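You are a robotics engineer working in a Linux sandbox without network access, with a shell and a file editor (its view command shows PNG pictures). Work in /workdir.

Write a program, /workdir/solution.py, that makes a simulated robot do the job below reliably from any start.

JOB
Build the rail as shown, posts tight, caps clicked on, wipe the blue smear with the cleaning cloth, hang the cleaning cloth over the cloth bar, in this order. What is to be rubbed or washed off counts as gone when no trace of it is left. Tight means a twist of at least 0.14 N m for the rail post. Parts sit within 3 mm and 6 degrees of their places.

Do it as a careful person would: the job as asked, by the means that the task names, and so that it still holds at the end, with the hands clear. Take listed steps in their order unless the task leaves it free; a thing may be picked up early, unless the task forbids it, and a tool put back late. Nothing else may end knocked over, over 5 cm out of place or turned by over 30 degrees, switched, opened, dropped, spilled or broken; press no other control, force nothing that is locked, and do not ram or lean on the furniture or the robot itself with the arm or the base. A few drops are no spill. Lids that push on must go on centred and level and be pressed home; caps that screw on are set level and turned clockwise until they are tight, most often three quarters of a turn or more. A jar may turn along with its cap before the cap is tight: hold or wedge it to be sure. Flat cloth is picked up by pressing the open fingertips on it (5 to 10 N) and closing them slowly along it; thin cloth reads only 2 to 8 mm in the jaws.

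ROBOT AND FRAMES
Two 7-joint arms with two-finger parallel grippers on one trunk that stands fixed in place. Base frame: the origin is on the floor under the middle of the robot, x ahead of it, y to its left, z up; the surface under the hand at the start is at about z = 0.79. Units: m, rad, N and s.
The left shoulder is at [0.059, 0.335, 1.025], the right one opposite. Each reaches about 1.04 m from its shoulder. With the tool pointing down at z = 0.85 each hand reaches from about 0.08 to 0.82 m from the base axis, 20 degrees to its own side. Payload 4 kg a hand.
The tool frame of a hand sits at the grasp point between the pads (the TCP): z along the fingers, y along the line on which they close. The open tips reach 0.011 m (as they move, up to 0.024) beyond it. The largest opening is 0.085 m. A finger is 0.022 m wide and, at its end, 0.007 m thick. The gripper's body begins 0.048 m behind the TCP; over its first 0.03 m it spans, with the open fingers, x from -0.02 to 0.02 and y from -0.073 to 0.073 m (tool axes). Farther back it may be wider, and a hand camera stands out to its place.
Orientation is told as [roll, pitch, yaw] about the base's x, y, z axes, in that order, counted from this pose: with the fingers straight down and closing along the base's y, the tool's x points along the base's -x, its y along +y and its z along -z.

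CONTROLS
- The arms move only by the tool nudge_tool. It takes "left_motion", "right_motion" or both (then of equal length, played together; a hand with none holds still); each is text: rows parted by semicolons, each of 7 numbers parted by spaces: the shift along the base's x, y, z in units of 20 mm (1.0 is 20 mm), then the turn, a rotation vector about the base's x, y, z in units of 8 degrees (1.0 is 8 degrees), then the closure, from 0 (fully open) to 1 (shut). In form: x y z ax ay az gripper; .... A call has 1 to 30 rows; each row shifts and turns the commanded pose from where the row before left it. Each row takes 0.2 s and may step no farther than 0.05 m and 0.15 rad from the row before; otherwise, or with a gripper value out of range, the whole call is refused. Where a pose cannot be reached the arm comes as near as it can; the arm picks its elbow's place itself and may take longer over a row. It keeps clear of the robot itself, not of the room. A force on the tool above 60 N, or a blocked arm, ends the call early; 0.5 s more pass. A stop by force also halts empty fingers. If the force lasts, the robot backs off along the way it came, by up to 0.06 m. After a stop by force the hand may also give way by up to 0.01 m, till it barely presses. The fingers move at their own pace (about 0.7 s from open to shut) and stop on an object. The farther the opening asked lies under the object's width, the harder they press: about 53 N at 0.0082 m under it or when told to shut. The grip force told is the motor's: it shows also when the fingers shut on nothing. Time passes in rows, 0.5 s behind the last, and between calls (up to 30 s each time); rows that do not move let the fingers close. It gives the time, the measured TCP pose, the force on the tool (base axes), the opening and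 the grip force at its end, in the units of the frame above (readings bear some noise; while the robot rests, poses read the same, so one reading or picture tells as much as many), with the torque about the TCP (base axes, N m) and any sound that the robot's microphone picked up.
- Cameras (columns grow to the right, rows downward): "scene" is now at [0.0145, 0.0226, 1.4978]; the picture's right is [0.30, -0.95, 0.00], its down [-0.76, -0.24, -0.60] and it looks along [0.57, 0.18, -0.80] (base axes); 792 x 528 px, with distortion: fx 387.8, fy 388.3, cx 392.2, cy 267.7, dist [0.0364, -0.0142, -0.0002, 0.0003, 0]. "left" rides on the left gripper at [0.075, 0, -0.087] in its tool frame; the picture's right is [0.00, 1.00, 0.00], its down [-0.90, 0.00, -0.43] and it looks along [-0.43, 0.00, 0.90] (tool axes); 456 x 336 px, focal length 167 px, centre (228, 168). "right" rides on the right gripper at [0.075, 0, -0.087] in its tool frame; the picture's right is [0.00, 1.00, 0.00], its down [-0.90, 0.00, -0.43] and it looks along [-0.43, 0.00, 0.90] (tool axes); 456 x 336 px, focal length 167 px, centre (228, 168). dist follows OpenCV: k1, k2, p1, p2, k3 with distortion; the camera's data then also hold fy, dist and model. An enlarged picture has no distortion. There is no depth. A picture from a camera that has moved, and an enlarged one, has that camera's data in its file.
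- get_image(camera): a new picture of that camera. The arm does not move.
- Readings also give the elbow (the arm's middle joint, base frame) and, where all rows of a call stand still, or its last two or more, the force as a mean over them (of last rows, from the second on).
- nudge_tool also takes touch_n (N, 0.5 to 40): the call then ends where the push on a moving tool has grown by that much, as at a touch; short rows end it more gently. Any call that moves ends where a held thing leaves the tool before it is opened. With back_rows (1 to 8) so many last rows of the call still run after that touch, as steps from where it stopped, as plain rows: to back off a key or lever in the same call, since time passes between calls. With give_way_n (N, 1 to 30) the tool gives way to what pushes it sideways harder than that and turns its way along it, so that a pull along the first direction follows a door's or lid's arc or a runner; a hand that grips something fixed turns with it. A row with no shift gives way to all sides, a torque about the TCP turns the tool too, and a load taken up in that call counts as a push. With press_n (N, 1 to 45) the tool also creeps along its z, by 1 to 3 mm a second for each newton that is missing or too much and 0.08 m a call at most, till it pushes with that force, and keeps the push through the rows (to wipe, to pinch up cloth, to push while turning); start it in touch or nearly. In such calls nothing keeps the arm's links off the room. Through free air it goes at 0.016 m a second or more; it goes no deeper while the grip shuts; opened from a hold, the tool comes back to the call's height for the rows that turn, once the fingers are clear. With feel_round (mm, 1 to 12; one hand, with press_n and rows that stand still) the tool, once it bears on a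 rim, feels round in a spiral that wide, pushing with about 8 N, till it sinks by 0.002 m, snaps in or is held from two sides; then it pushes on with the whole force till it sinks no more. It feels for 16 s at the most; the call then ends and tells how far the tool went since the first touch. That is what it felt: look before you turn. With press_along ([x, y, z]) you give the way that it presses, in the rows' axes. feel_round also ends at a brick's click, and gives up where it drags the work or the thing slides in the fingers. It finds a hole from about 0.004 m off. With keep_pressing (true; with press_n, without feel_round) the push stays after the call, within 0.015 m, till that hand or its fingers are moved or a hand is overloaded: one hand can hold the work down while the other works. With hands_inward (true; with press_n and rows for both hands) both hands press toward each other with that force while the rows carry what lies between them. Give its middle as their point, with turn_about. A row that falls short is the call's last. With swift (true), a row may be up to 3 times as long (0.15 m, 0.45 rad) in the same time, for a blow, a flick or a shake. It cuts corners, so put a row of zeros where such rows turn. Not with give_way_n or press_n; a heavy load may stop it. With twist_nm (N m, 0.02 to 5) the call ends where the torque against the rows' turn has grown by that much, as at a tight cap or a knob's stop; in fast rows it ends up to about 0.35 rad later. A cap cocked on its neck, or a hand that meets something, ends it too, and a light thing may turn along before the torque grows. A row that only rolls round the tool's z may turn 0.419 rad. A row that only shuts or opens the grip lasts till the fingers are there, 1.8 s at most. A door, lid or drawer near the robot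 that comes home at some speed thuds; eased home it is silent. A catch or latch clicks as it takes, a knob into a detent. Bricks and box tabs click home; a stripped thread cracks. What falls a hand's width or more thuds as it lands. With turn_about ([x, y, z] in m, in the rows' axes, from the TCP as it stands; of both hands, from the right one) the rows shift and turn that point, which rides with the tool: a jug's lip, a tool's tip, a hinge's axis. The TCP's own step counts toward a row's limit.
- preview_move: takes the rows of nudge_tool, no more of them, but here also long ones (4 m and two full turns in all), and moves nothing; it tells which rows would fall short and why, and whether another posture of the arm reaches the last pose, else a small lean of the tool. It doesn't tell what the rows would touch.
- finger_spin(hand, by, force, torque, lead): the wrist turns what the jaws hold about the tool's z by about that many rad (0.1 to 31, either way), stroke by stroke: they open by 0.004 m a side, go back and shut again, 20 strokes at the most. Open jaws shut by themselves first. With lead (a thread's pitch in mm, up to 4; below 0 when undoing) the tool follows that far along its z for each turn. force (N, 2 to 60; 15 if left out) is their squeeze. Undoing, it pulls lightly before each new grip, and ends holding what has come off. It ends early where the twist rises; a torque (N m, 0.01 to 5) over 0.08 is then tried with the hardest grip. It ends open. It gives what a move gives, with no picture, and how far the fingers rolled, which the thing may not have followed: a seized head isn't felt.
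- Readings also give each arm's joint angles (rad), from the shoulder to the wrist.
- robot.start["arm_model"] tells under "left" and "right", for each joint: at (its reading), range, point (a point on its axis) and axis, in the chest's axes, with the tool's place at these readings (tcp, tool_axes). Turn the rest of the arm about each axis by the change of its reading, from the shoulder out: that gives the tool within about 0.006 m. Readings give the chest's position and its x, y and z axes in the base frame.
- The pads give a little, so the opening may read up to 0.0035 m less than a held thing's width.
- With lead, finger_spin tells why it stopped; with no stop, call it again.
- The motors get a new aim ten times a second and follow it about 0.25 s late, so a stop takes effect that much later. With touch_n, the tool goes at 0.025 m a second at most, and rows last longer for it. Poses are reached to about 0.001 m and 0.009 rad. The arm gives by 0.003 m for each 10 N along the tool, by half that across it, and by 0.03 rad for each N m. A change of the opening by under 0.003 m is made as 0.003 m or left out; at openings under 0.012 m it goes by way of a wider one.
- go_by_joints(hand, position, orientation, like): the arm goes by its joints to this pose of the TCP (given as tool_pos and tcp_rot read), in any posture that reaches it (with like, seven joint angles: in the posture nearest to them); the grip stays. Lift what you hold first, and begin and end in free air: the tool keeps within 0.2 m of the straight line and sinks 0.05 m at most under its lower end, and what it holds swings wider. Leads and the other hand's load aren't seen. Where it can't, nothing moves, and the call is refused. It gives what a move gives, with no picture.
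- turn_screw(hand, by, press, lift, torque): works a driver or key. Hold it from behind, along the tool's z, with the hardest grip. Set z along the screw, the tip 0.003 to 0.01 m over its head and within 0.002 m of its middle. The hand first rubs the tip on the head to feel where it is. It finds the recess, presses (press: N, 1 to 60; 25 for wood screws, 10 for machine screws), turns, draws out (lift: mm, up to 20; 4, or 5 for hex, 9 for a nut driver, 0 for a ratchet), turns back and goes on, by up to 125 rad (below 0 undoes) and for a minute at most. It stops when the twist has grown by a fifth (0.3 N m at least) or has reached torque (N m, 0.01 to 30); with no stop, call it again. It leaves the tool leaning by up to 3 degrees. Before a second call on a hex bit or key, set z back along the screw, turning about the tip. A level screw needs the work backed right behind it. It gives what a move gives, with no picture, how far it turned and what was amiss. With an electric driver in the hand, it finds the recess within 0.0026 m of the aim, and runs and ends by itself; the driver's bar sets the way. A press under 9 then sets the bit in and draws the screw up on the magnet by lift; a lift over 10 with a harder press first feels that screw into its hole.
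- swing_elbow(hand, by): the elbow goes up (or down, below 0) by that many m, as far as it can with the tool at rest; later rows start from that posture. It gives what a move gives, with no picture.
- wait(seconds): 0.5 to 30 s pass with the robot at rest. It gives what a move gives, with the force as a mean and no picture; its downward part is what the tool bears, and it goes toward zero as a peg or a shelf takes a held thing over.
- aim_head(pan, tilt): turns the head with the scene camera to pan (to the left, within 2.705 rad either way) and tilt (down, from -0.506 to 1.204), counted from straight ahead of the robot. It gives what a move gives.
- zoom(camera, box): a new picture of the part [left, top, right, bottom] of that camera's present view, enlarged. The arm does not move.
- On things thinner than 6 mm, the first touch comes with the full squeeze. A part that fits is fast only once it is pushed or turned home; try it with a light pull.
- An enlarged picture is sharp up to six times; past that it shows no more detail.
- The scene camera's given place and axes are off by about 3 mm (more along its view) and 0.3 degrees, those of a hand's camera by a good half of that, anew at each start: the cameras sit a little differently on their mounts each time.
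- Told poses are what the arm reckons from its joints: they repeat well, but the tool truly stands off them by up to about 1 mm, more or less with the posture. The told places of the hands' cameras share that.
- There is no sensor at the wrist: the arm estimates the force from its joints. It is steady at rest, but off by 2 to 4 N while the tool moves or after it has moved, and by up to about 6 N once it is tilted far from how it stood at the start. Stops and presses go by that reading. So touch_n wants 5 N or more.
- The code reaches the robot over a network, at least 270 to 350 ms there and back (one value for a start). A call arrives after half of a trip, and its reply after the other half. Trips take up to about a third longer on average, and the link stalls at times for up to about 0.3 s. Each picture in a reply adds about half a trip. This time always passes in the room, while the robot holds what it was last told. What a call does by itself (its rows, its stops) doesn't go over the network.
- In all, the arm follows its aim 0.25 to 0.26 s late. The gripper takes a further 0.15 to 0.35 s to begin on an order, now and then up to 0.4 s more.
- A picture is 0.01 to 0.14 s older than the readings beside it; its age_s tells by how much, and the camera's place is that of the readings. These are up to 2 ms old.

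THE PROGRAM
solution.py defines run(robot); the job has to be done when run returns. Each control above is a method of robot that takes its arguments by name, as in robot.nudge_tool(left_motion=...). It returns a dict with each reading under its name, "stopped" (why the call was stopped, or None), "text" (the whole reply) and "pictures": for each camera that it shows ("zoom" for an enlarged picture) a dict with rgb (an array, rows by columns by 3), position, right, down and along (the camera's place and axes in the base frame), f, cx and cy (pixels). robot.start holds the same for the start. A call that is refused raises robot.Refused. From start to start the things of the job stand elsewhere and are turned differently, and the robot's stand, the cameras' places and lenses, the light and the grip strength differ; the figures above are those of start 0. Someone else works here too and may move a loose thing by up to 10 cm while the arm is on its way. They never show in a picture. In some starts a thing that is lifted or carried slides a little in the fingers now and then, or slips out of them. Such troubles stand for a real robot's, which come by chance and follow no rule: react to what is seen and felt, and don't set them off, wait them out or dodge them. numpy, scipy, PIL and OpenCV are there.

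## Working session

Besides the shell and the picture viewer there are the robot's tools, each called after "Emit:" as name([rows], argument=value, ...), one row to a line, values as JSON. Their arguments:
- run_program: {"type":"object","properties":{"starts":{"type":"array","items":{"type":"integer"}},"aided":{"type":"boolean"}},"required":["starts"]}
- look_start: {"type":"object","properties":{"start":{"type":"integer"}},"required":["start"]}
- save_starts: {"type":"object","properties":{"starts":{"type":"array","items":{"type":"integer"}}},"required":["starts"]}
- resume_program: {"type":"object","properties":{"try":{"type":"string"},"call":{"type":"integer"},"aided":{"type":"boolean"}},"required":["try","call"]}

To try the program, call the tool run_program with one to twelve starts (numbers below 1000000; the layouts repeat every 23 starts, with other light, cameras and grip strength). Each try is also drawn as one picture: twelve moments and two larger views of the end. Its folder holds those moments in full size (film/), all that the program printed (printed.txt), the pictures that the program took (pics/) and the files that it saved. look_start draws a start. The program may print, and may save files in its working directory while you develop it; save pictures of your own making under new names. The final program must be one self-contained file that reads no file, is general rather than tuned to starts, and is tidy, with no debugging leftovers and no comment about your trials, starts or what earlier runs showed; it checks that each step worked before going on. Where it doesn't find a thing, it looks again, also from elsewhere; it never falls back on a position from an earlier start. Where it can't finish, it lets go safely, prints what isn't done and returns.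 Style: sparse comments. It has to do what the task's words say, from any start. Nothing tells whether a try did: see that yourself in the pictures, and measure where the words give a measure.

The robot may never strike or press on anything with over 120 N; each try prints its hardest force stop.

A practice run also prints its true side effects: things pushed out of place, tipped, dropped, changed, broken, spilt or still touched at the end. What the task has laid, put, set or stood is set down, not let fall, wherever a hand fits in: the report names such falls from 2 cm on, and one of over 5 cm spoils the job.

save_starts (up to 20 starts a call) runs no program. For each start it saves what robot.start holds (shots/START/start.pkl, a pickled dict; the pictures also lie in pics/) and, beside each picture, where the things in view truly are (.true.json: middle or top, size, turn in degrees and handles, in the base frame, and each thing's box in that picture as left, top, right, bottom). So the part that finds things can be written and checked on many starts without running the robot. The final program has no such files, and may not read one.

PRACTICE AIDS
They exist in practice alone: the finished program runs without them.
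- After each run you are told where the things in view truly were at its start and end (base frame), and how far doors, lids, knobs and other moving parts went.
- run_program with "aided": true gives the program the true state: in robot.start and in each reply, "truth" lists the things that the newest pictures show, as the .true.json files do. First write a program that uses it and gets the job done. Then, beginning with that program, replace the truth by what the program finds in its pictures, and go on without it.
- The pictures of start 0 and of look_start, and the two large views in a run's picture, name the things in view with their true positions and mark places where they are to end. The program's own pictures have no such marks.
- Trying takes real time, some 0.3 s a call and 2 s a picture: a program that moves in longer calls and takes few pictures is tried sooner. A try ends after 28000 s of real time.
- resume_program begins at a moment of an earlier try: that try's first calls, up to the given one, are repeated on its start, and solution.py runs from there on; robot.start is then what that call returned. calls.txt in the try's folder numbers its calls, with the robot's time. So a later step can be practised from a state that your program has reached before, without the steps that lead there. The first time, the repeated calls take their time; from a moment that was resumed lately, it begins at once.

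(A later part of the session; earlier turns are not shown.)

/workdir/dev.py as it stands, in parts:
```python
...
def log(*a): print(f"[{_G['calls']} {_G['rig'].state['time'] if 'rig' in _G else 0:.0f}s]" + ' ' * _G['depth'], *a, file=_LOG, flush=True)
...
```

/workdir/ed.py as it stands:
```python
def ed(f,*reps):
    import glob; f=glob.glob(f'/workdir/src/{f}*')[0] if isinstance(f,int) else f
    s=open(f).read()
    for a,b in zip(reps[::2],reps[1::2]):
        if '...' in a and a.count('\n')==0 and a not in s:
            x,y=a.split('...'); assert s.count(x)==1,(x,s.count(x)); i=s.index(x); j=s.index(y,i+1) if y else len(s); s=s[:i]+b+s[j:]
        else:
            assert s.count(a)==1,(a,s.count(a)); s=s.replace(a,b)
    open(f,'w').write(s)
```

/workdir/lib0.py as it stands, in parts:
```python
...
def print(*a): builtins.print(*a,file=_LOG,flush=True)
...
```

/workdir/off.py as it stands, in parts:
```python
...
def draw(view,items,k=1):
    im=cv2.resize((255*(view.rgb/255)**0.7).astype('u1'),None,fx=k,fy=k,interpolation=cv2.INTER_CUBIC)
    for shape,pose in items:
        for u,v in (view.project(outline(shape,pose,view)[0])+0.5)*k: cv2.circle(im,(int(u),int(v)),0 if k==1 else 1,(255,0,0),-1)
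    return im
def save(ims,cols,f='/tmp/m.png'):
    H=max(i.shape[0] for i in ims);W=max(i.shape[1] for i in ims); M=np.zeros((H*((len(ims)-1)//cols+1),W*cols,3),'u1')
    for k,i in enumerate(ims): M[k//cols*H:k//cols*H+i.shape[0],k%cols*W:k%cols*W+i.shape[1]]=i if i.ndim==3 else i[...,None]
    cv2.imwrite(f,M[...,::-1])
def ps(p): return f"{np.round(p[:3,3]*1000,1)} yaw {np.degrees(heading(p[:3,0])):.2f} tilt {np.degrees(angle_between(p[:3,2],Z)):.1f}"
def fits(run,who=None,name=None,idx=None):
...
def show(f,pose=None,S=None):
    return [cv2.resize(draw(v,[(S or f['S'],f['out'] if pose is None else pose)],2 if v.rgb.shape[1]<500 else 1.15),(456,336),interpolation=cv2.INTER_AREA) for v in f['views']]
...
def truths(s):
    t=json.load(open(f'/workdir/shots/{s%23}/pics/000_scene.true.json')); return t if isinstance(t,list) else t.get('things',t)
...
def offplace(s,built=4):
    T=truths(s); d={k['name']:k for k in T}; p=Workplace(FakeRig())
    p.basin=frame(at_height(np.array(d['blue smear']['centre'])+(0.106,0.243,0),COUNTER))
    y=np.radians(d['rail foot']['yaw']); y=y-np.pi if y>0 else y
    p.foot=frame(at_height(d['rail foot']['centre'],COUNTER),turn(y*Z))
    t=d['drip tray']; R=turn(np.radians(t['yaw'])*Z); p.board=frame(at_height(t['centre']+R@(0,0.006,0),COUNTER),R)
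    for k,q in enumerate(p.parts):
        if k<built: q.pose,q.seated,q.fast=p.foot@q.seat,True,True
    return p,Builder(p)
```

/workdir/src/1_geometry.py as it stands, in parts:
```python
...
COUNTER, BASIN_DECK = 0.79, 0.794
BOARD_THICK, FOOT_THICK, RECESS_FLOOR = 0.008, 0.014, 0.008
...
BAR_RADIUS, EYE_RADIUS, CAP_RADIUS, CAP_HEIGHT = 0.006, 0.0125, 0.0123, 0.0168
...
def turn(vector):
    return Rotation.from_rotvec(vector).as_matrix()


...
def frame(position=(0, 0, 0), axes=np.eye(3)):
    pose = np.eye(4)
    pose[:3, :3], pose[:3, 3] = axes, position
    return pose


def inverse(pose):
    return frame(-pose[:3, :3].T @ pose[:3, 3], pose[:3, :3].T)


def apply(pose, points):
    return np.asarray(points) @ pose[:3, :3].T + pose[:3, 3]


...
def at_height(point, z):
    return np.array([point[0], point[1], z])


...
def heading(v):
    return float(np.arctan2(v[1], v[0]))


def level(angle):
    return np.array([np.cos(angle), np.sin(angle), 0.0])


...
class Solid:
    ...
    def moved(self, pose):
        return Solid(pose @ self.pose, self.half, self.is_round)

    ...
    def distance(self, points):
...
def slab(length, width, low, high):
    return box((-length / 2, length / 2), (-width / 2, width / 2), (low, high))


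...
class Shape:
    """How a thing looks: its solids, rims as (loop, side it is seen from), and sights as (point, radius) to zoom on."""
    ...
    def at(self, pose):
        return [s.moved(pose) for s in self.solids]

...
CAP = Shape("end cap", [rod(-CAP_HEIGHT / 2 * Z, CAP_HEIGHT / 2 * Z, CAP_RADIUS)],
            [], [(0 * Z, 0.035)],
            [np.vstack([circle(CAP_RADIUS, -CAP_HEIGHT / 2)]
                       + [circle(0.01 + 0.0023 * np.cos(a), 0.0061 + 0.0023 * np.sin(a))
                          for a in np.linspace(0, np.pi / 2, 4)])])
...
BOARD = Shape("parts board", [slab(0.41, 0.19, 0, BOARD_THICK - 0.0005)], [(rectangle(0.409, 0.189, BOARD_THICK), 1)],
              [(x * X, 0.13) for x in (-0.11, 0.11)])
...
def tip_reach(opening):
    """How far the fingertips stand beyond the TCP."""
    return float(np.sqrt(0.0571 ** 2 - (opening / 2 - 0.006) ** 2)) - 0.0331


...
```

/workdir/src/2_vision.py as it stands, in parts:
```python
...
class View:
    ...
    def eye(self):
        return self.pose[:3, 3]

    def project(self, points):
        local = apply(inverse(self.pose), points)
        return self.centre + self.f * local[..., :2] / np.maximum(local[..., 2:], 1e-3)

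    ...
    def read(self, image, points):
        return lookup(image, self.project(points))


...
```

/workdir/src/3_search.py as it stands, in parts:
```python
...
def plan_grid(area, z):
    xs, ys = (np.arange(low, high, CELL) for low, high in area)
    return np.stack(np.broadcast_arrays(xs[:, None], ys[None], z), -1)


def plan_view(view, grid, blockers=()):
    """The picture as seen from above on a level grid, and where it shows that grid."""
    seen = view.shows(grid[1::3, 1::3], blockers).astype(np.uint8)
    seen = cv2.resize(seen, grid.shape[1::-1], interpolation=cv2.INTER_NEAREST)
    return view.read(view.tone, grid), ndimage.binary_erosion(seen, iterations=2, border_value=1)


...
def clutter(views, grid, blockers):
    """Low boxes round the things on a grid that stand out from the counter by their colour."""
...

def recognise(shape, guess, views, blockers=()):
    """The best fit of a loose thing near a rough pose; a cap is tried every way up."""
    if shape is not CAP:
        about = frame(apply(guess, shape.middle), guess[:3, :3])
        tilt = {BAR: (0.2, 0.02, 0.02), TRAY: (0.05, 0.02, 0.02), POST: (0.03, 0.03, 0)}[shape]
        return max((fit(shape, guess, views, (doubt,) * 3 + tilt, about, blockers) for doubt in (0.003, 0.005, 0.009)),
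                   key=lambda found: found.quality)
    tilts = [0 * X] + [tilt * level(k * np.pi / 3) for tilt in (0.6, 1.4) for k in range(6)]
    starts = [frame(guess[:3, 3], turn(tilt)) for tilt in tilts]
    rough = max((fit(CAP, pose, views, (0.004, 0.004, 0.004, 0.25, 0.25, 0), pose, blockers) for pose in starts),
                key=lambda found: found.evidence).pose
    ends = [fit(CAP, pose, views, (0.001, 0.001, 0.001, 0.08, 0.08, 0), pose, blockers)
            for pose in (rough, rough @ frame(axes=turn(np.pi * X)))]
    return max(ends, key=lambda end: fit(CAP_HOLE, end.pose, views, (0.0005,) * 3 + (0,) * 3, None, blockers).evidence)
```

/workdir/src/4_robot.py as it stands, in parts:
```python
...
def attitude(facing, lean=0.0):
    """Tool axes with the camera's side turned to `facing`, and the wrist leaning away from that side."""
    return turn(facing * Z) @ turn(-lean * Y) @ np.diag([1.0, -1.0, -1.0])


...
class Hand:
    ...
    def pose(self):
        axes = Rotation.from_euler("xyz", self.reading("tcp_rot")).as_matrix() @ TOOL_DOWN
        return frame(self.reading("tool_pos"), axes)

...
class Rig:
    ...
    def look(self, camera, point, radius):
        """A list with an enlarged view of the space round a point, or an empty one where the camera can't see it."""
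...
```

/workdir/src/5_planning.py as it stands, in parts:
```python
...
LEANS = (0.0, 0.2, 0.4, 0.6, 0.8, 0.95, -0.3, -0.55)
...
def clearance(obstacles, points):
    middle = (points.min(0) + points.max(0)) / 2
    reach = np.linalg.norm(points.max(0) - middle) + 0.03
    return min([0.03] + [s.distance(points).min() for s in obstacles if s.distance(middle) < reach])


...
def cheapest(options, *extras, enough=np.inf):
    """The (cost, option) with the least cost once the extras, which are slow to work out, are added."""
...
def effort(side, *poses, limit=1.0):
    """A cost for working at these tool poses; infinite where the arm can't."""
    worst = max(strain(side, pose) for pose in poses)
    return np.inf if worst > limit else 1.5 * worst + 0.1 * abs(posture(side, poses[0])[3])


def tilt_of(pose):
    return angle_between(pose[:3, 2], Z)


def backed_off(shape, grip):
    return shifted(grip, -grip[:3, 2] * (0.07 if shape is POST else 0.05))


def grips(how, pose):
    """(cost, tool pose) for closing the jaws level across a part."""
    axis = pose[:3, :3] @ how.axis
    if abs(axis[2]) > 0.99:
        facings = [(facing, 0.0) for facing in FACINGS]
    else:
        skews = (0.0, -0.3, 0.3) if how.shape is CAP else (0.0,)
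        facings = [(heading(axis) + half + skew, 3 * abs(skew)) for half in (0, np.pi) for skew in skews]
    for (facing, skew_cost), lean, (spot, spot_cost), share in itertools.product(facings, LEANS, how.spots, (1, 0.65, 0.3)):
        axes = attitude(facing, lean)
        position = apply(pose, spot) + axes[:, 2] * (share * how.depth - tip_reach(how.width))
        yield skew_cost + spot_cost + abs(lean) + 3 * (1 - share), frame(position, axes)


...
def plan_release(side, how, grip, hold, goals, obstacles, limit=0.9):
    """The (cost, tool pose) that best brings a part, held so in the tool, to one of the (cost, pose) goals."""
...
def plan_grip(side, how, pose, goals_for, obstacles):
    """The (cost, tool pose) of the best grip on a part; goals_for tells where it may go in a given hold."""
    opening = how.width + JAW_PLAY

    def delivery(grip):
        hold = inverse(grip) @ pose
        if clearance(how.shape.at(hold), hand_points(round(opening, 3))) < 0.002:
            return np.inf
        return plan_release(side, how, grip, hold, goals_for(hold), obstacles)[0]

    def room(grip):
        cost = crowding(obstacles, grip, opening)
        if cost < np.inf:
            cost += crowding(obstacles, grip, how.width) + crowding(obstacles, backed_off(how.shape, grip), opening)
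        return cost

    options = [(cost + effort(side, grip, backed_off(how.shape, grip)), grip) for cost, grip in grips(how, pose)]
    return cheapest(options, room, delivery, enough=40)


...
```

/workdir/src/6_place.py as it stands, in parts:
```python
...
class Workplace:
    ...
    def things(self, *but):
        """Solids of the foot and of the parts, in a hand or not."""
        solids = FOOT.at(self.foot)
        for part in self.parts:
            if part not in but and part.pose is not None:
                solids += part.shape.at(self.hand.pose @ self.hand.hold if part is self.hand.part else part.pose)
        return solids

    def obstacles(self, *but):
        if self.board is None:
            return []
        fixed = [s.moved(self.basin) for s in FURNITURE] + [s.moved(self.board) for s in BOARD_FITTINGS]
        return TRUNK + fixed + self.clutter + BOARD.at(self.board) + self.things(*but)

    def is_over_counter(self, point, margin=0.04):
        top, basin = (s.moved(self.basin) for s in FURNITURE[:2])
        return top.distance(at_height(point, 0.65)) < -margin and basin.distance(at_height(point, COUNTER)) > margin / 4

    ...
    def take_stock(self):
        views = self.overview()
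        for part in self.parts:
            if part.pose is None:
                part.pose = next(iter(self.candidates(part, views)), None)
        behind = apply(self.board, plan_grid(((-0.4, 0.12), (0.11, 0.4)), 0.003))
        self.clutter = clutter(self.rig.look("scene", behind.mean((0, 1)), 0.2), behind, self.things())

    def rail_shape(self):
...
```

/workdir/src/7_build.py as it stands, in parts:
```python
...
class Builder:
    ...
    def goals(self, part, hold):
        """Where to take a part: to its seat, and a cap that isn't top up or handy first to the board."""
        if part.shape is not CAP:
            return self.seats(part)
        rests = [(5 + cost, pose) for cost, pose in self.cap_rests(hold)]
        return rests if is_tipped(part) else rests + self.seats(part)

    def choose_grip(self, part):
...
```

```bash
cd /workdir && python3 - <<'EOF'
exec(open('/workdir/off.py').read())
for t in truths(4): print({k:v for k,v in t.items() if k in ('name','centre','yaw','size')})
EOF
./sb 021 | head -70
```

```text
{'name': 'rail foot', 'centre': [0.455, 0.046, 0.804], 'size': [0.412, 0.096, 0.028], 'yaw': 87.0}
{'name': 'cloth bar', 'centre': [0.38, 0.51, 0.814], 'size': [0.395, 0.023, 0.012], 'yaw': -90.0}
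{'name': 'drip tray', 'centre': [0.441, 0.413, 0.807], 'size': [0.26, 0.054, 0.018], 'yaw': 87.0}
{'name': 'rail post', 'centre': [0.508, 0.44, 0.899], 'size': [0.025, 0.025, 0.203], 'yaw': -90.0}
{'name': 'end cap', 'centre': [0.335, 0.567, 0.798], 'size': [0.025, 0.025, 0.017], 'yaw': -67.0}
{'name': 'rail post', 'centre': [0.508, 0.37, 0.899], 'size': [0.025, 0.025, 0.203], 'yaw': -90.0}
{'name': 'end cap', 'centre': [0.509, 0.624, 0.806], 'size': [0.025, 0.025, 0.017], 'yaw': 54.0}
{'name': 'cleaning cloth', 'centre': [0.814, -0.301, 0.808]}
{'name': 'blue smear', 'centre': [0.705, -0.285, 0.794], 'size': [0.065, 0.045, 0.001], 'yaw': -90.0}
{'name': 'parts board', 'centre': [0.45, 0.51, 0.801], 'size': [0.41, 0.19, 0.022], 'yaw': -90.0}
== runs/021_start10
[152  the rail is not where it was
[315  no hand can get a grip on the end cap x25
== runs/021_start11
[311  the right hand did not get where it was sent
[311  the end cap can't be set down as it is held x5
== runs/021_start12
== runs/021_start13
[255  stopped in row 6 (left hand): the held thing left the tool
[371  the jaws did not close on the end cap
== runs/021_start14
== runs/021_start15
[60  the cameras don't agree on the parts board x6
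== runs/021_start16
[60  the cameras don't agree on the parts board x2
== runs/021_start18
[341  the end cap is not where it was
[367  no hand can get a grip on the end cap x24
== runs/021_start21
== runs/021_start22
== runs/021_start6
[294  no hand can get a grip on the end cap x25
== runs/021_start7
```

View /workdir/shots/4/pics/000_scene.png

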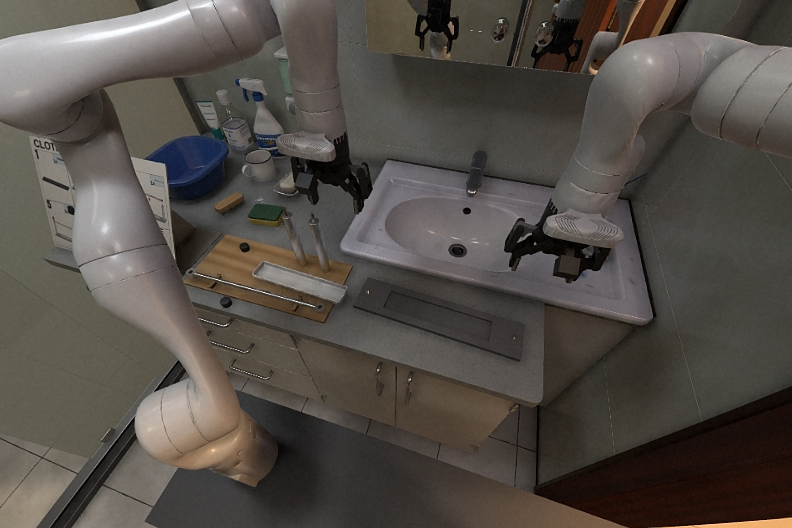

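```bash
cd /workdir && python3 - <<'EOF'
from ed import ed
ed('/workdir/off.py',"t=d['drip tray']; R=turn(np.radians(t['yaw'])*Z); p.board=frame(at_height(t['centre']+R@(0,0.006,0),COUNTER),R)","t=d['parts board']; R=turn(np.radians(t['yaw'])*Z); p.board=frame(at_height(t['centre'],COUNTER),R)")
exec(open('/workdir/off.py').read())
for s in range(23):
    T=truths(s); d={k['name']:k for k in T}
    if 'parts board' not in d: print(s,'no board'); continue
    p,b=offplace(s); 
    print(s,' | '.join(f"{t['name'][-4:]} {np.round(apply(inverse(p.board),t['centre'])*1000)} {t.get('size',[0,0,0])[2]}" for t in T if t['name'] in('end cap','drip tray')), [t['name'] for t in T if t['name'] not in ('rail foot','cloth bar','drip tray','rail post','end cap','cleaning cloth','blue smear','parts board')])
F=list(fits('021_start18',who=['recognise']))[-1]
save(show(F),3)
EOF
tail -30 runs/021_start18/printed.txt; ls runs/021_start18
```

```text
0 tray [ 0. -6. 17.] 0.018 |  cap [27. 82. 16.] 0.017 |  cap [ -29. -114.    8.] 0.017 []
1 tray [ 1. -6. 17.] 0.018 |  cap [-142.  108.   12.] 0.017 |  cap [-15. 103.  13.] 0.017 []
2 tray [ 0. -6. 17.] 0.018 |  cap [-92.  81.  16.] 0.017 |  cap [186.  63.  16.] 0.017 []
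3 tray [-0. -6. 17.] 0.018 |  cap [183.  95.  16.] 0.017 |  cap [-16. 105.  13.] 0.017 []
4 tray [97. -9. 17.] 0.018 |  cap [ -57. -115.    8.] 0.017 |  cap [-114.   59.   16.] 0.017 []
5 tray [ 0. -6. 17.] 0.018 |  cap [ 39. 112.   8.] 0.017 |  cap [168.  15.  16.] 0.017 []
6 tray [ 0. -6. 17.] 0.018 |  cap [-46. 112.   8.] 0.017 |  cap [214.  38.  13.] 0.017 []
7 tray [ 0. -6. 17.] 0.018 |  cap [  49. -111.    8.] 0.017 |  cap [214.  31.  13.] 0.017 []
8 tray [ 0. -6. 17.] 0.018 |  cap [179. -14.  16.] 0.017 |  cap [-88.  52.  16.] 0.017 []
9 tray [ 0. -6. 17.] 0.018 |  cap [-151.   52.   16.] 0.017 |  cap [-65. 114.   8.] 0.017 []
10 tray [-0. -6. 17.] 0.018 |  cap [-37. 110.   8.] 0.017 |  cap [-144.  108.    8.] 0.017 []
11 tray [ 0. -6. 17.] 0.018 |  cap [-105.  103.   13.] 0.017 |  cap [243.  69.   8.] 0.017 []
12 tray [-0. -6. 17.] 0.018 |  cap [214.  65.  13.] 0.017 |  cap [ 34. 103.  13.] 0.017 []
13 tray [ 0. -6. 17.] 0.018 |  cap [186.  90.  16.] 0.017 |  cap [163.  -9.  16.] 0.017 []
14 tray [-0. -6. 17.] 0.018 |  cap [-59. 107.   8.] 0.017 |  cap [216.  28.  13.] 0.017 []
15 no board
16 tray [-0. -6. 17.] 0.018 |  cap [212.  75.  13.] 0.017 |  cap [-140.   80.   16.] 0.017 []
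17 tray [ 1. -6. 17.] 0.018 |  cap [-98.  70.  16.] 0.017 |  cap [12. 68. 16.] 0.017 ['leaflet']
18 tray [ 0. -6. 17.] 0.018 |  cap [-116.  112.   12.] 0.017 |  cap [28. 82. 16.] 0.017 []
19 tray [ 1. -6. 17.] 0.018 |  cap [  4. 110.   8.] 0.017 |  cap [-152.   70.   16.] 0.017 []
20 tray [ 0. -6. 17.] 0.018 |  cap [ 36. 111.   8.] 0.017 |  cap [-68.  92.  16.] 0.017 []
21 no board
22 no board
Stopped: no hand can get a grip on the end cap. Not done: build the rail, wipe the blue smear, hang the cleaning cloth over the bar.
calls.txt
film
film.png
fits.pkl
log.txt
pics
printed.txt
solution.py
```

View /tmp/m.png

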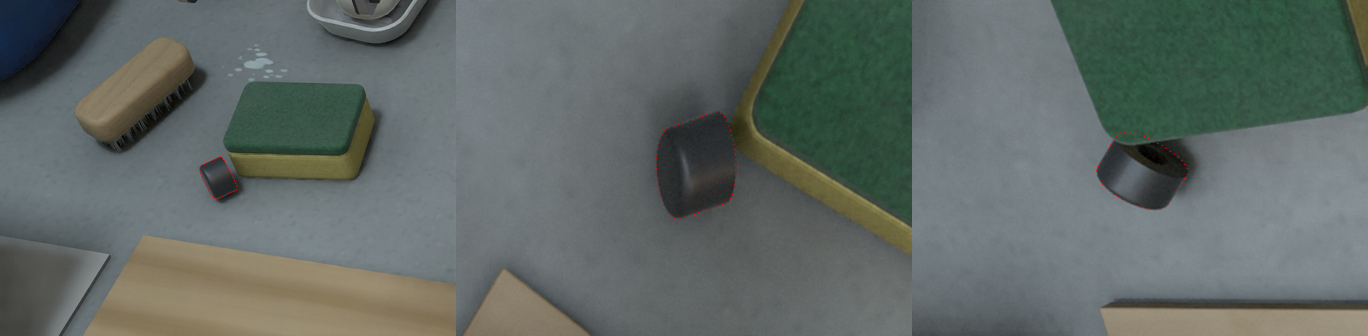

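```bash
cd /workdir && python3 - <<'EOF'
from ed import ed
ed(5,"""    for (facing, skew_cost), lean, (spot, spot_cost), share in itertools.product(facings, LEANS, how.spots, (1, 0.65, 0.3)):
        axes = attitude(facing, lean)
        position = apply(pose, spot) + axes[:, 2] * (share * how.depth - tip_reach(how.width))
        yield skew_cost + spot_cost + abs(lean) + 3 * (1 - share), frame(position, axes)
""","""    bites = list(itertools.product((1, 0.65, 0.3), (0, -0.005, 0.005) if how.shape is CAP else (0,)))
    for (facing, skew_cost), lean, (spot, spot_cost) in itertools.product(facings, LEANS, how.spots):
        axes = attitude(facing, lean)
        for share, aside in bites:
            position = apply(pose, spot) + axes @ (aside, 0, share * how.depth - tip_reach(how.width))
            yield skew_cost + spot_cost + abs(lean) + 3 * (1 - share) + 600 * abs(aside), frame(position, axes)
""","""    options = [(cost + effort(side, grip, backed_off(how.shape, grip)), grip) for cost, grip in grips(how, pose)]
    return cheapest(options, room, delivery, enough=40)
""","""    options = [(cost + effort(side, grip, backed_off(how.shape, grip)), grip) for cost, grip in grips(how, pose)]
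    return cheapest(options, room, delivery, enough=40)
""")
ed('/workdir/off.py',"t=d['parts board']; R=turn(np.radians(t['yaw'])*Z); p.board=frame(at_height(t['centre'],COUNTER),R)","t=d.get('parts board') or d['drip tray']; R=turn(np.radians(t['yaw'])*Z); p.board=frame(at_height(t['centre']+R@(0,0.006*(t['name']=='drip tray'),0),COUNTER),R)")
EOF
cat > /tmp/a.py <<'EOF'
exec(open('/workdir/off.py').read())
def setup(s):
    p,b=offplace(s); f=list(fits(f'021_start{s}',who=['candidates']))[-1]
    p.clutter=clutter(f['views'][1:2],apply(p.board,plan_grid(((-0.4,0.12),(0.11,0.4)),0.003)),f['blockers']); return p,b
p,b=setup(18); c=p.parts[4]; c.pose=list(fits('021_start18',who=['recognise']))[-1]['out']; print(ps(c.pose), c.pose[:3,2])
c.pose=frame(c.pose[:3,3],turn(heading(c.pose[:3, 2]) * Z) @ turn(tilt_of(c.pose) * Y))
t=time.time()
try:
    side,how,g=b.choose_grip(c); hold=inverse(g)@c.pose; r=plan_release(side,how,g,hold,b.goals(c,hold),p.obstacles(c)); print(side,how.width,ps(g),hold[:3,3],'->',r[0],ps(r[1]@hold))
except Setback as e: print(e)
print([(ps(x.pose),x.half) for x in p.clutter],[x.distance(c.pose[:3,3]) for x in p.clutter])
print('  cpu',time.time()-t)
EOF
python3 /tmp/a.py
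```

```text
[598.6 579.6 802.6] yaw 42.16 tilt 85.4 [-0.7603  0.6446  0.0804]
no hand can get a grip on the end cap
[('[709. 801. 808.] yaw 0.00 tilt 0.0', array([0.029, 0.009, 0.018])), ('[680.1 692.8 808. ] yaw 68.84 tilt 0.0', array([0.0298, 0.0523, 0.018 ])), ('[661.6 544.  808. ] yaw 7.77 tilt 0.0', array([0.0477, 0.0576, 0.018 ]))] [np.float64(0.2275169223837216), np.float64(0.10531912917980157), np.float64(0.009958597028730955)]
  cpu 0.8708219528198242
```

```bash
cd /workdir && python3 - <<'EOF'
from ed import ed
ed(3,"def clutter(...def guesses",'''def clutter(view, grid, blockers):
    """Low boxes round the things on a grid that stand out from the counter by their colour."""
    coloured = True
    for height in (0.003, 0.028):
        image, seen = plan_view(view, grid + height * Z, blockers)
        tone = cv2.GaussianBlur(2 * np.log(image), (0, 0), 1)
        coloured &= seen & (np.ptp(tone - np.median(tone, (0, 1)), axis=2) > 0.25)
    labels, count = ndimage.label(ndimage.binary_opening(coloured, iterations=3))
    outlines = [cv2.minAreaRect(grid[labels == k + 1][:, :2].astype(np.float32)) for k in range(count)]
    return [slab(*size, 0, 0.036).moved(frame((*middle, COUNTER), turn(np.radians(angle) * Z)))
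            for middle, size, angle in outlines]


''')
ed(6,"""        behind = apply(self.board, plan_grid(((-0.4, 0.12), (0.11, 0.4)), 0.003))
        self.clutter = clutter(self.rig.look("scene", behind.mean((0, 1)), 0.2), behind, self.things())
""","""        behind = apply(self.board, plan_grid(((-0.4, 0.12), (0.11, 0.4)), 0))
        for view in self.rig.look("scene", behind.mean((0, 1)), 0.2):
            self.clutter = clutter(view, behind, self.things())
""")
exec(open('/workdir/off.py').read())
ims=[]
for s in (18,6,7,10,11,12,13,14,16,21,22):
    p,b=offplace(s); f=list(fits(f'021_start{s}',who=['candidates']))[-1]; v=f['views'][1]
    g=apply(p.board,plan_grid(((-0.4,0.12),(0.11,0.4)),0))
    C=clutter(v,g,f['blockers']); print(s,[(np.round(apply(inverse(p.basin),c.pose[:3,3])[:2]*1000),np.round(c.half[:2]*2000)) for c in C])
    im=draw(v,[(Shape('c',[c],[],[]),np.eye(4)) for c in C],1.5); u=(v.project(g.mean((0,1)))*1.5).astype(int)
    im=np.pad(im,((200,200),(200,200),(0,0)))[u[1]+70:u[1]+330,u[0]+20:u[0]+380]; ims.append(im)
save(ims,4)
EOF
```

```text
18 [(array([-113.,  943.]), array([48., 18.])), (array([-144.,  823.]), array([27., 89.])), (array([-162.,  675.]), array([68., 97.]))]
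6 [(array([-90., 943.]), array([18., 86.])), (array([-145.,  822.]), array([31., 90.])), (array([-162.,  676.]), array([68., 98.]))]
7 [(array([-85., 942.]), array([ 20., 100.])), (array([-143.,  822.]), array([31., 89.])), (array([-160.,  674.]), array([68., 98.]))]
10 [(array([-90., 944.]), array([98., 22.])), (array([-145.,  821.]), array([33., 89.])), (array([-162.,  676.]), array([68., 97.]))]
11 [(array([-82., 943.]), array([16., 94.])), (array([-144.,  823.]), array([30., 89.])), (array([-161.,  677.]), array([68., 97.]))]
12 [(array([-72., 948.]), array([152.,  32.])), (array([-267.,  905.]), array([37., 17.])), (array([-146.,  822.]), array([33., 90.])), (array([-162.,  676.]), array([68., 98.]))]
13 [(array([-168.,  836.]), array([31., 31.])), (array([-159.,  677.]), array([68., 97.]))]
14 [(array([-72., 945.]), array([142.,  24.])), (array([-259.,  877.]), array([13., 14.])), (array([-146.,  822.]), array([30., 91.])), (array([-162.,  675.]), array([68., 97.]))]
16 [(array([-82., 943.]), array([114.,  22.])), (array([-146.,  825.]), array([27., 85.])), (array([-162.,  676.]), array([69., 97.]))]
21 [(array([-70., 946.]), array([146.,  26.])), (array([-144.,  822.]), array([31., 89.])), (array([-161.,  675.]), array([68., 97.]))]
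22 [(array([-79., 947.]), array([130.,  26.])), (array([-145.,  824.]), array([28., 87.])), (array([-162.,  676.]), array([68., 97.]))]
```

View /tmp/m.png

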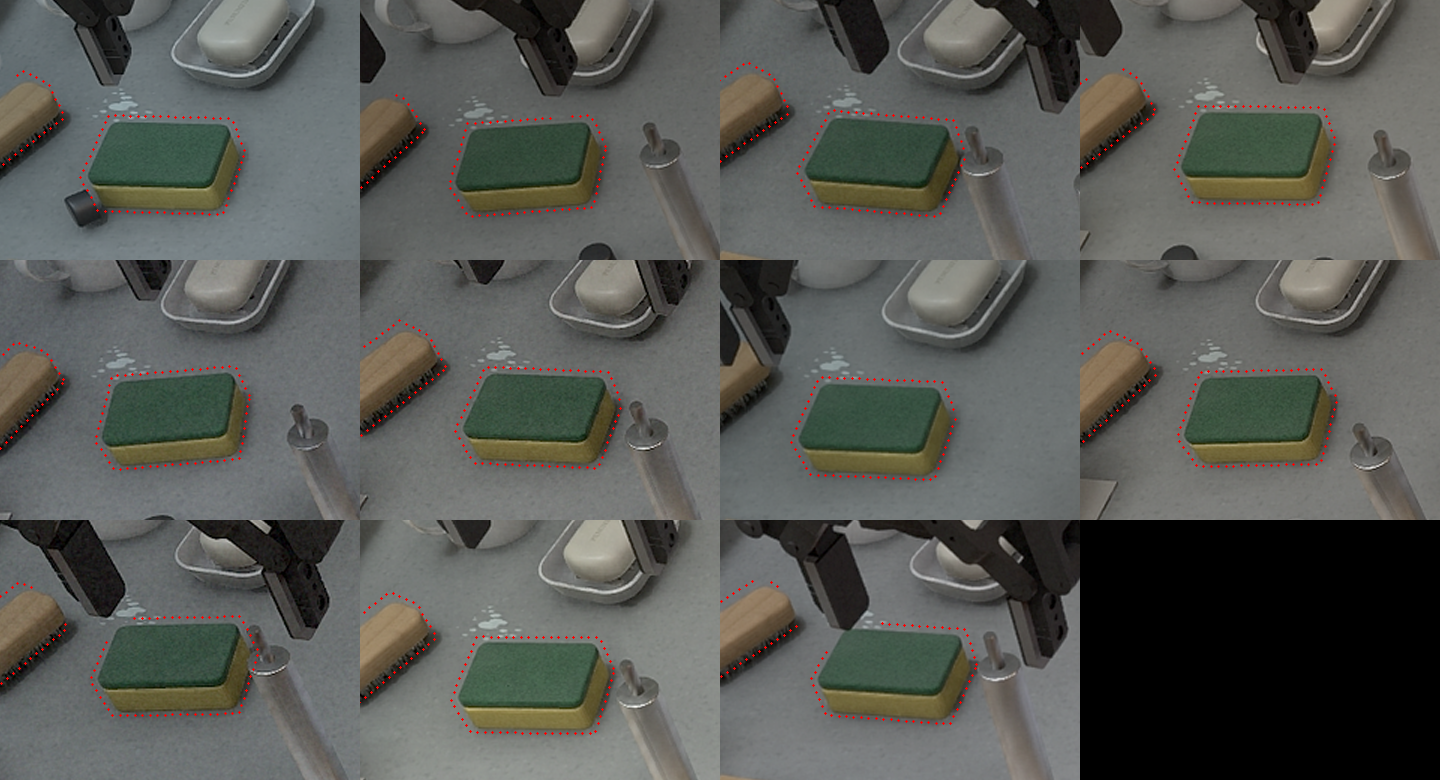

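```bash
cd /workdir && sed -i "s/clutter(f\['views'\]\[1:2\],apply(p.board,plan_grid(((-0.4,0.12),(0.11,0.4)),0.003))/clutter(f['views'][1],apply(p.board,plan_grid(((-0.4,0.12),(0.11,0.4)),0))/" /tmp/a.py && python3 /tmp/a.py
cat > cov.py <<'EOF'
import sys
exec(open('/workdir/off.py').read())
p,b=offplace(18); f=list(fits('021_start18',who=['candidates']))[-1]
CL=[c.moved(inverse(p.basin)) for c in clutter(f['views'][1],apply(p.board,plan_grid(((-0.4,0.12),(0.11,0.4)),0)),f['blockers'])]
rng=np.random.default_rng(int(sys.argv[1])); n=0
while n<int(sys.argv[2]):
    s=rng.integers(23); k=rng.integers(4,6); p,b=offplace(s,k); p.clutter=[c.moved(p.basin) for c in CL]
    caps=[t['centre'] for t in truths(s) if t['name']=='end cap']
    if not caps: continue
    pos=np.array(caps[rng.integers(len(caps))])+rng.uniform(0.02,0.1)*level(rng.uniform(0,7))
    tilt=rng.choice([0,90,90,180]); onb=BOARD.at(p.board)[0].distance(at_height(pos,0.794))<0
    pos[2]=COUNTER+onb*BOARD_THICK+(CAP_RADIUS if tilt==90 else CAP_HEIGHT/2)
    c=p.parts[k]; yaw=rng.uniform(-180,180); c.pose=frame(pos,turn(np.radians(yaw)*Z)@turn(np.radians(tilt)*Y))
    if clearance(p.obstacles(c),apply(c.pose,CAP.corners))<-0.0003 or not p.is_over_counter(pos,0.01): continue
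    n+=1; t=time.time(); out=''
    head=f"{s} k{k} b{np.round(apply(inverse(p.board),pos)[:2]*1000)} w{np.round(pos[:2]*1000)} yaw {yaw:.0f} tilt {tilt}"
    try:
        side,how,g=b.choose_grip(c); hold=inverse(g)@c.pose; r=plan_release(side,how,g,hold,b.goals(c,hold),p.obstacles(c))
        e=r[1]@hold; out=f"{side} w{how.width} lean {180-np.degrees(tilt_of(g)):.0f} h{np.round(hold[:3,3]*1000)} -> {r[0]:.1f} z {e[2,3]:.3f} tilt {np.degrees(tilt_of(e)):.0f}"
    except Setback as e: out='NO GRIP'
    print(head,out,f'{time.time()-t:.0f}s',flush=True)
EOF
(OMP_NUM_THREADS=1 timeout 500 python3 cov.py 1 50 > /tmp/c1 & OMP_NUM_THREADS=1 timeout 500 python3 cov.py 2 50 > /tmp/c2; wait); cat /tmp/c1 /tmp/c2 | wc -l; cat /tmp/c1 /tmp/c2 | grep -v "z 1.006" | sort -k7
```

```text
[598.6 579.6 802.6] yaw 42.16 tilt 85.4 [-0.7603  0.6446  0.0804]
left 0.0246 [598.6 579.6 820.8] yaw -23.11 tilt 180.0 [0.     0.     0.0182] -> 9.353514617921514 [450.  410.  810.9] yaw 132.81 tilt 85.4
[('[698. 801. 808.] yaw 0.00 tilt 0.0', array([0.024, 0.009, 0.018])), ('[667.2 680.6 808. ] yaw 68.84 tilt 0.0', array([0.0137, 0.0447, 0.018 ])), ('[649.4 533.3 808. ] yaw 7.85 tilt 0.0', array([0.0342, 0.0486, 0.018 ]))] [np.float64(0.22543868511863513), np.float64(0.10531914953821925), np.float64(0.010724100124453032)]
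  cpu 1.8886489868164062
100
12 k4 b[ 85. 142.] w[540. 329.] yaw 11 tilt 180 left w0.0246 lean 0 h[ 0.  0. 18.] -> 14.2 z 0.806 tilt 180 6s
20 k4 b[ 80. 193.] w[643. 330.] yaw 139 tilt 90 left w0.0246 lean 34 h[ 0.  0. 18.] -> 6.5 z 0.811 tilt 24 6s
12 k5 b[ 78. 184.] w[582. 338.] yaw -41 tilt 90 left w0.0246 lean 34 h[ 0.  0. 18.] -> 6.6 z 0.811 tilt 24 10s
5 k5 b[ 14. 196.] w[646. 346.] yaw -172 tilt 90 left w0.0246 lean 23 h[ 0.  0. 18.] -> 6.9 z 0.812 tilt 36 7s
5 k5 b[ 11. 118.] w[568. 349.] yaw -156 tilt 180 left w0.0246 lean 0 h[ 0.  0. 18.] -> 14.1 z 0.806 tilt 180 4s
14 k5 b[ 2. 55.] w[394. 359.] yaw 42 tilt 180 left w0.0246 lean 0 h[ 0.  0. 18.] -> 14.6 z 0.806 tilt 180 6s
7 k4 b[ 83. -36.] w[414. 377.] yaw -54 tilt 90 left w0.0168 lean 0 h[ 0.  0. 18.] -> 9.1 z 0.810 tilt 90 11s
1 k5 b[  7. 131.] w[522. 404.] yaw -111 tilt 180 left w0.0246 lean 0 h[ 0.  0. 18.] -> 14.2 z 0.806 tilt 180 4s
7 k4 b[ 35. -69.] w[381. 425.] yaw -141 tilt 180 left w0.0246 lean 0 h[ 0.  0. 18.] -> 14.0 z 0.806 tilt 180 5s
19 k5 b[ 19. 125.] w[514. 447.] yaw 82 tilt 180 left w0.0246 lean 0 h[ 0.  0. 18.] -> 14.2 z 0.806 tilt 180 4s
0 k5 b[ -5. 131.] w[531. 515.] yaw 166 tilt 90 left w0.0246 lean 34 h[ 0.  0. 18.] -> 6.6 z 0.811 tilt 24 6s
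17 k4 b[ -9. 120.] w[608. 523.] yaw 163 tilt 90 left w0.0246 lean 32 h[ 0.  0. 18.] -> 6.5 z 0.812 tilt 4 6s
2 k4 b[-137.  117.] w[517. 497.] yaw -100 tilt 90 left w0.0246 lean 0 h[ 0.  0. 20.] -> 9.2 z 0.810 tilt 90 6s
19 k5 b[-105.   59.] w[445. 569.] yaw -101 tilt 180 left w0.0246 lean 0 h[ 0.  0. 18.] -> 14.2 z 0.806 tilt 180 3s
7 k4 b[263.  25.] w[475. 197.] yaw -102 tilt 180 NO GRIP 3s
15 k5 b[154.  26.] w[374. 303.] yaw -109 tilt 90 left w0.0246 lean 34 h[ 0. -0. 18.] -> 6.7 z 0.811 tilt 24 11s
5 k5 b[139. -54.] w[396. 221.] yaw -113 tilt 180 left w0.0246 lean 0 h[ 0.  0. 18.] -> 14.2 z 0.806 tilt 180 8s
16 k5 b[-149.  110.] w[588. 608.] yaw -117 tilt 90 left w0.0246 lean 0 h[ 0.  0. 20.] -> 8.9 z 0.812 tilt 36 5s
21 k5 b[-86. 157.] w[554. 501.] yaw -120 tilt 90 NO GRIP 1s
6 k5 b[182.  31.] w[481. 178.] yaw -123 tilt 90 left w0.0246 lean 32 h[ 0. -0. 18.] -> 7.2 z 0.812 tilt 4 7s
2 k4 b[-182.  117.] w[517. 542.] yaw -125 tilt 180 left w0.0246 lean 17 h[ 0.  0. 20.] -> 14.0 z 0.806 tilt 180 3s
6 k5 b[256. -32.] w[418. 104.] yaw -126 tilt 90 left w0.0246 lean 32 h[ 0.  0. 18.] -> 7.2 z 0.812 tilt 4 7s
13 k4 b[200.  61.] w[461. 208.] yaw -128 tilt 180 left w0.0246 lean 0 h[ 0.  0. 18.] -> 14.2 z 0.806 tilt 180 7s
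1 k4 b[-67. 162.] w[552. 479.] yaw -13 tilt 90 left w0.0246 lean 0 h[ 0.  0. 18.] -> 9.2 z 0.810 tilt 90 4s
2 k5 b[-77. 122.] w[522. 437.] yaw -135 tilt 90 left w0.0246 lean 17 h[ 0.  0. 18.] -> 9.0 z 0.810 tilt 90 6s
14 k4 b[165.  77.] w[419. 196.] yaw -139 tilt 180 left w0.0246 lean 0 h[ 0.  0. 18.] -> 14.6 z 0.806 tilt 180 7s
20 k5 b[-15. 166.] w[616. 425.] yaw -142 tilt 90 left w0.0246 lean 34 h[ 0.  0. 18.] -> 6.6 z 0.811 tilt 24 7s
7 k4 b[159.  28.] w[478. 301.] yaw -156 tilt 90 left w0.0246 lean 32 h[ 0.  0. 18.] -> 7.1 z 0.812 tilt 4 9s
17 k4 b[-44.  65.] w[553. 556.] yaw -16 tilt 90 left w0.0246 lean 17 h[-0.  0. 18.] -> 7.6 z 0.812 tilt 18 6s
19 k5 b[-24. 171.] w[559. 491.] yaw -161 tilt 90 left w0.0246 lean 0 h[ 0.  0. 18.] -> 9.2 z 0.810 tilt 90 6s
14 k4 b[192.  57.] w[399. 169.] yaw -166 tilt 90 left w0.0246 lean 23 h[-0.  0. 18.] -> 7.2 z 0.812 tilt 36 13s
19 k4 b[37. 69.] w[459. 428.] yaw -170 tilt 180 left w0.0246 lean 0 h[ 0.  0. 18.] -> 14.2 z 0.806 tilt 180 4s
11 k5 b[240. 106.] w[489.  72.] yaw -174 tilt 90 left w0.0246 lean 17 h[-0.  0. 18.] -> 9.1 z 0.810 tilt 90 11s
5 k5 b[-4. 47.] w[497. 364.] yaw -19 tilt 180 left w0.0246 lean 0 h[ 0.  0. 18.] -> 14.1 z 0.806 tilt 180 5s
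22 k4 b[-107.    4.] w[491. 564.] yaw -19 tilt 90 left w0.0246 lean 32 h[ 0.  0. 18.] -> 6.9 z 0.812 tilt 4 6s
22 k5 b[-55.  31.] w[520. 514.] yaw -27 tilt 90 left w0.0246 lean 32 h[ 0.  0. 18.] -> 6.9 z 0.812 tilt 4 6s
22 k4 b[-65. 112.] w[601. 526.] yaw -29 tilt 90 left w0.0246 lean 17 h[-0.  0. 20.] -> 7.7 z 0.811 tilt 18 5s
3 k4 b[130.  39.] w[502. 227.] yaw -3 tilt 90 left w0.0246 lean 17 h[-0.  0. 18.] -> 8.2 z 0.812 tilt 25 8s
13 k5 b[205.  39.] w[438. 204.] yaw -34 tilt 180 NO GRIP 3s
12 k4 b[-35.  95.] w[487. 446.] yaw -36 tilt 90 left w0.0246 lean 32 h[ 0.  0. 18.] -> 7.7 z 0.811 tilt 13 9s
11 k5 b[-121.  146.] w[535. 432.] yaw -40 tilt 90 left w0.0168 lean 0 h[ 0.  0. 18.] -> 9.3 z 0.810 tilt 90 7s
18 k4 b[-34. 164.] w[614. 444.] yaw -58 tilt 0 left w0.0246 lean 0 h[ 0.  0. 18.] -> 5.1 z 0.806 tilt 0 3s
7 k4 b[198.   2.] w[452. 262.] yaw -66 tilt 180 left w0.0246 lean 0 h[ 0.  0. 18.] -> 14.0 z 0.806 tilt 180 6s
10 k5 b[-155.  137.] w[574. 515.] yaw -68 tilt 180 left w0.0246 lean 0 h[ 0.  0. 18.] -> 14.1 z 0.806 tilt 180 3s
5 k4 b[-36. 136.] w[586. 396.] yaw -72 tilt 0 left w0.0246 lean 0 h[ 0.  0. 18.] -> 5.1 z 0.806 tilt 0 3s
14 k5 b[-37.  80.] w[418. 398.] yaw -76 tilt 90 left w0.0246 lean 23 h[ 0.  0. 18.] -> 7.2 z 0.812 tilt 36 9s
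5 k4 b[116.  79.] w[529. 244.] yaw -78 tilt 0 left w0.0246 lean 0 h[ 0.  0. 18.] -> 5.1 z 0.806 tilt 0 3s
14 k4 b[219. -58.] w[285. 140.] yaw -80 tilt 90 left w0.0246 lean 23 h[ 0. -0. 20.] -> 7.3 z 0.812 tilt 36 14s
0 k5 b[-69. -46.] w[354. 579.] yaw -84 tilt 90 left w0.0246 lean 32 h[ 0.  0. 18.] -> 7.2 z 0.812 tilt 4 6s
5 k5 b[106. 142.] w[592. 254.] yaw -85 tilt 90 left w0.0246 lean 32 h[ 0.  0. 18.] -> 7.2 z 0.812 tilt 4 7s
4 k5 b[-26. -85.] w[365. 536.] yaw -90 tilt 90 left w0.0246 lean 32 h[ 0. -0. 18.] -> 7.0 z 0.812 tilt 4 6s
6 k4 b[191.  66.] w[516. 169.] yaw -92 tilt 90 left w0.0246 lean 0 h[ 0.  0. 18.] -> 8.9 z 0.812 tilt 36 11s
16 k5 b[-47.  90.] w[570. 505.] yaw 0 tilt 90 left w0.0246 lean 17 h[-0.  0. 18.] -> 7.6 z 0.812 tilt 18 6s
16 k4 b[-64. 143.] w[623. 524.] yaw 105 tilt 90 left w0.0246 lean 17 h[ 0.  0. 18.] -> 7.4 z 0.812 tilt 18 4s
11 k5 b[-19.  79.] w[467. 331.] yaw 112 tilt 90 left w0.0246 lean 23 h[ 0.  0. 18.] -> 7.2 z 0.812 tilt 36 7s
13 k5 b[93. 31.] w[432. 316.] yaw 115 tilt 90 left w0.0168 lean 0 h[ 0.  0. 18.] -> 9.1 z 0.810 tilt 90 12s
1 k4 b[-21. 148.] w[539. 433.] yaw 117 tilt 180 left w0.0246 lean 0 h[ 0.  0. 18.] -> 14.2 z 0.806 tilt 180 4s
14 k4 b[284.  50.] w[394.  77.] yaw 121 tilt 0 NO GRIP 4s
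3 k5 b[256.  54.] w[521. 102.] yaw 130 tilt 90 left w0.0246 lean 34 h[ 0.  0. 18.] -> 6.6 z 0.811 tilt 24 13s
19 k5 b[-22. 204.] w[592. 492.] yaw 138 tilt 90 left w0.0246 lean 0 h[ 0.  0. 18.] -> 8.7 z 0.812 tilt 36 6s
17 k4 b[-51.  41.] w[528. 563.] yaw 147 tilt 90 left w0.0246 lean 23 h[ 0.  0. 18.] -> 7.1 z 0.812 tilt 36 5s
0 k4 b[50. 11.] w[411. 460.] yaw 149 tilt 90 left w0.0246 lean 23 h[ 0.  0. 18.] -> 7.2 z 0.812 tilt 36 8s
4 k4 b[-71.  52.] w[502. 581.] yaw 163 tilt 90 left w0.0246 lean 32 h[ 0.  0. 18.] -> 6.8 z 0.812 tilt 4 5s
9 k4 b[-214.  110.] w[510. 624.] yaw 168 tilt 90 NO GRIP 1s
12 k4 b[121.  85.] w[485. 290.] yaw 176 tilt 90 left w0.0246 lean 0 h[ 0.  0. 18.] -> 9.2 z 0.810 tilt 90 14s
12 k4 b[185.  89.] w[492. 226.] yaw 2 tilt 90 left w0.0246 lean 32 h[-0. -0. 18.] -> 7.6 z 0.811 tilt 13 8s
4 k5 b[-76.  63.] w[513. 586.] yaw 20 tilt 180 left w0.0246 lean 0 h[ 0.  0. 18.] -> 14.0 z 0.806 tilt 180 3s
20 k4 b[19. 21.] w[471. 391.] yaw 32 tilt 90 left w0.0246 lean 32 h[ 0. -0. 18.] -> 7.0 z 0.812 tilt 4 8s
19 k4 b[-45. 180.] w[567. 513.] yaw 36 tilt 90 left w0.0246 lean 0 h[ 0.  0. 18.] -> 9.1 z 0.812 tilt 39 4s
18 k4 b[-102.  151.] w[601. 512.] yaw 38 tilt 180 left w0.0246 lean 0 h[ 5.  0. 18.] -> 14.1 z 0.806 tilt 180 3s
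9 k5 b[-99.  98.] w[498. 509.] yaw 41 tilt 0 NO GRIP 2s
21 k5 b[-64. 105.] w[503. 478.] yaw 41 tilt 180 left w0.0246 lean 17 h[-0.  0. 22.] -> 14.0 z 0.806 tilt 180 3s
22 k4 b[-47. 135.] w[624. 509.] yaw 52 tilt 180 left w0.0246 lean 0 h[ 0.  0. 18.] -> 14.0 z 0.806 tilt 180 3s
11 k5 b[-74.  22.] w[411. 388.] yaw 69 tilt 90 left w0.0246 lean 0 h[ 0.  0. 18.] -> 9.3 z 0.810 tilt 90 7s
13 k4 b[232.   2.] w[401. 178.] yaw 8 tilt 180 left w0.0246 lean 32 h[ 0.  0. 22.] -> 11.2 z 0.811 tilt 94 8s
```

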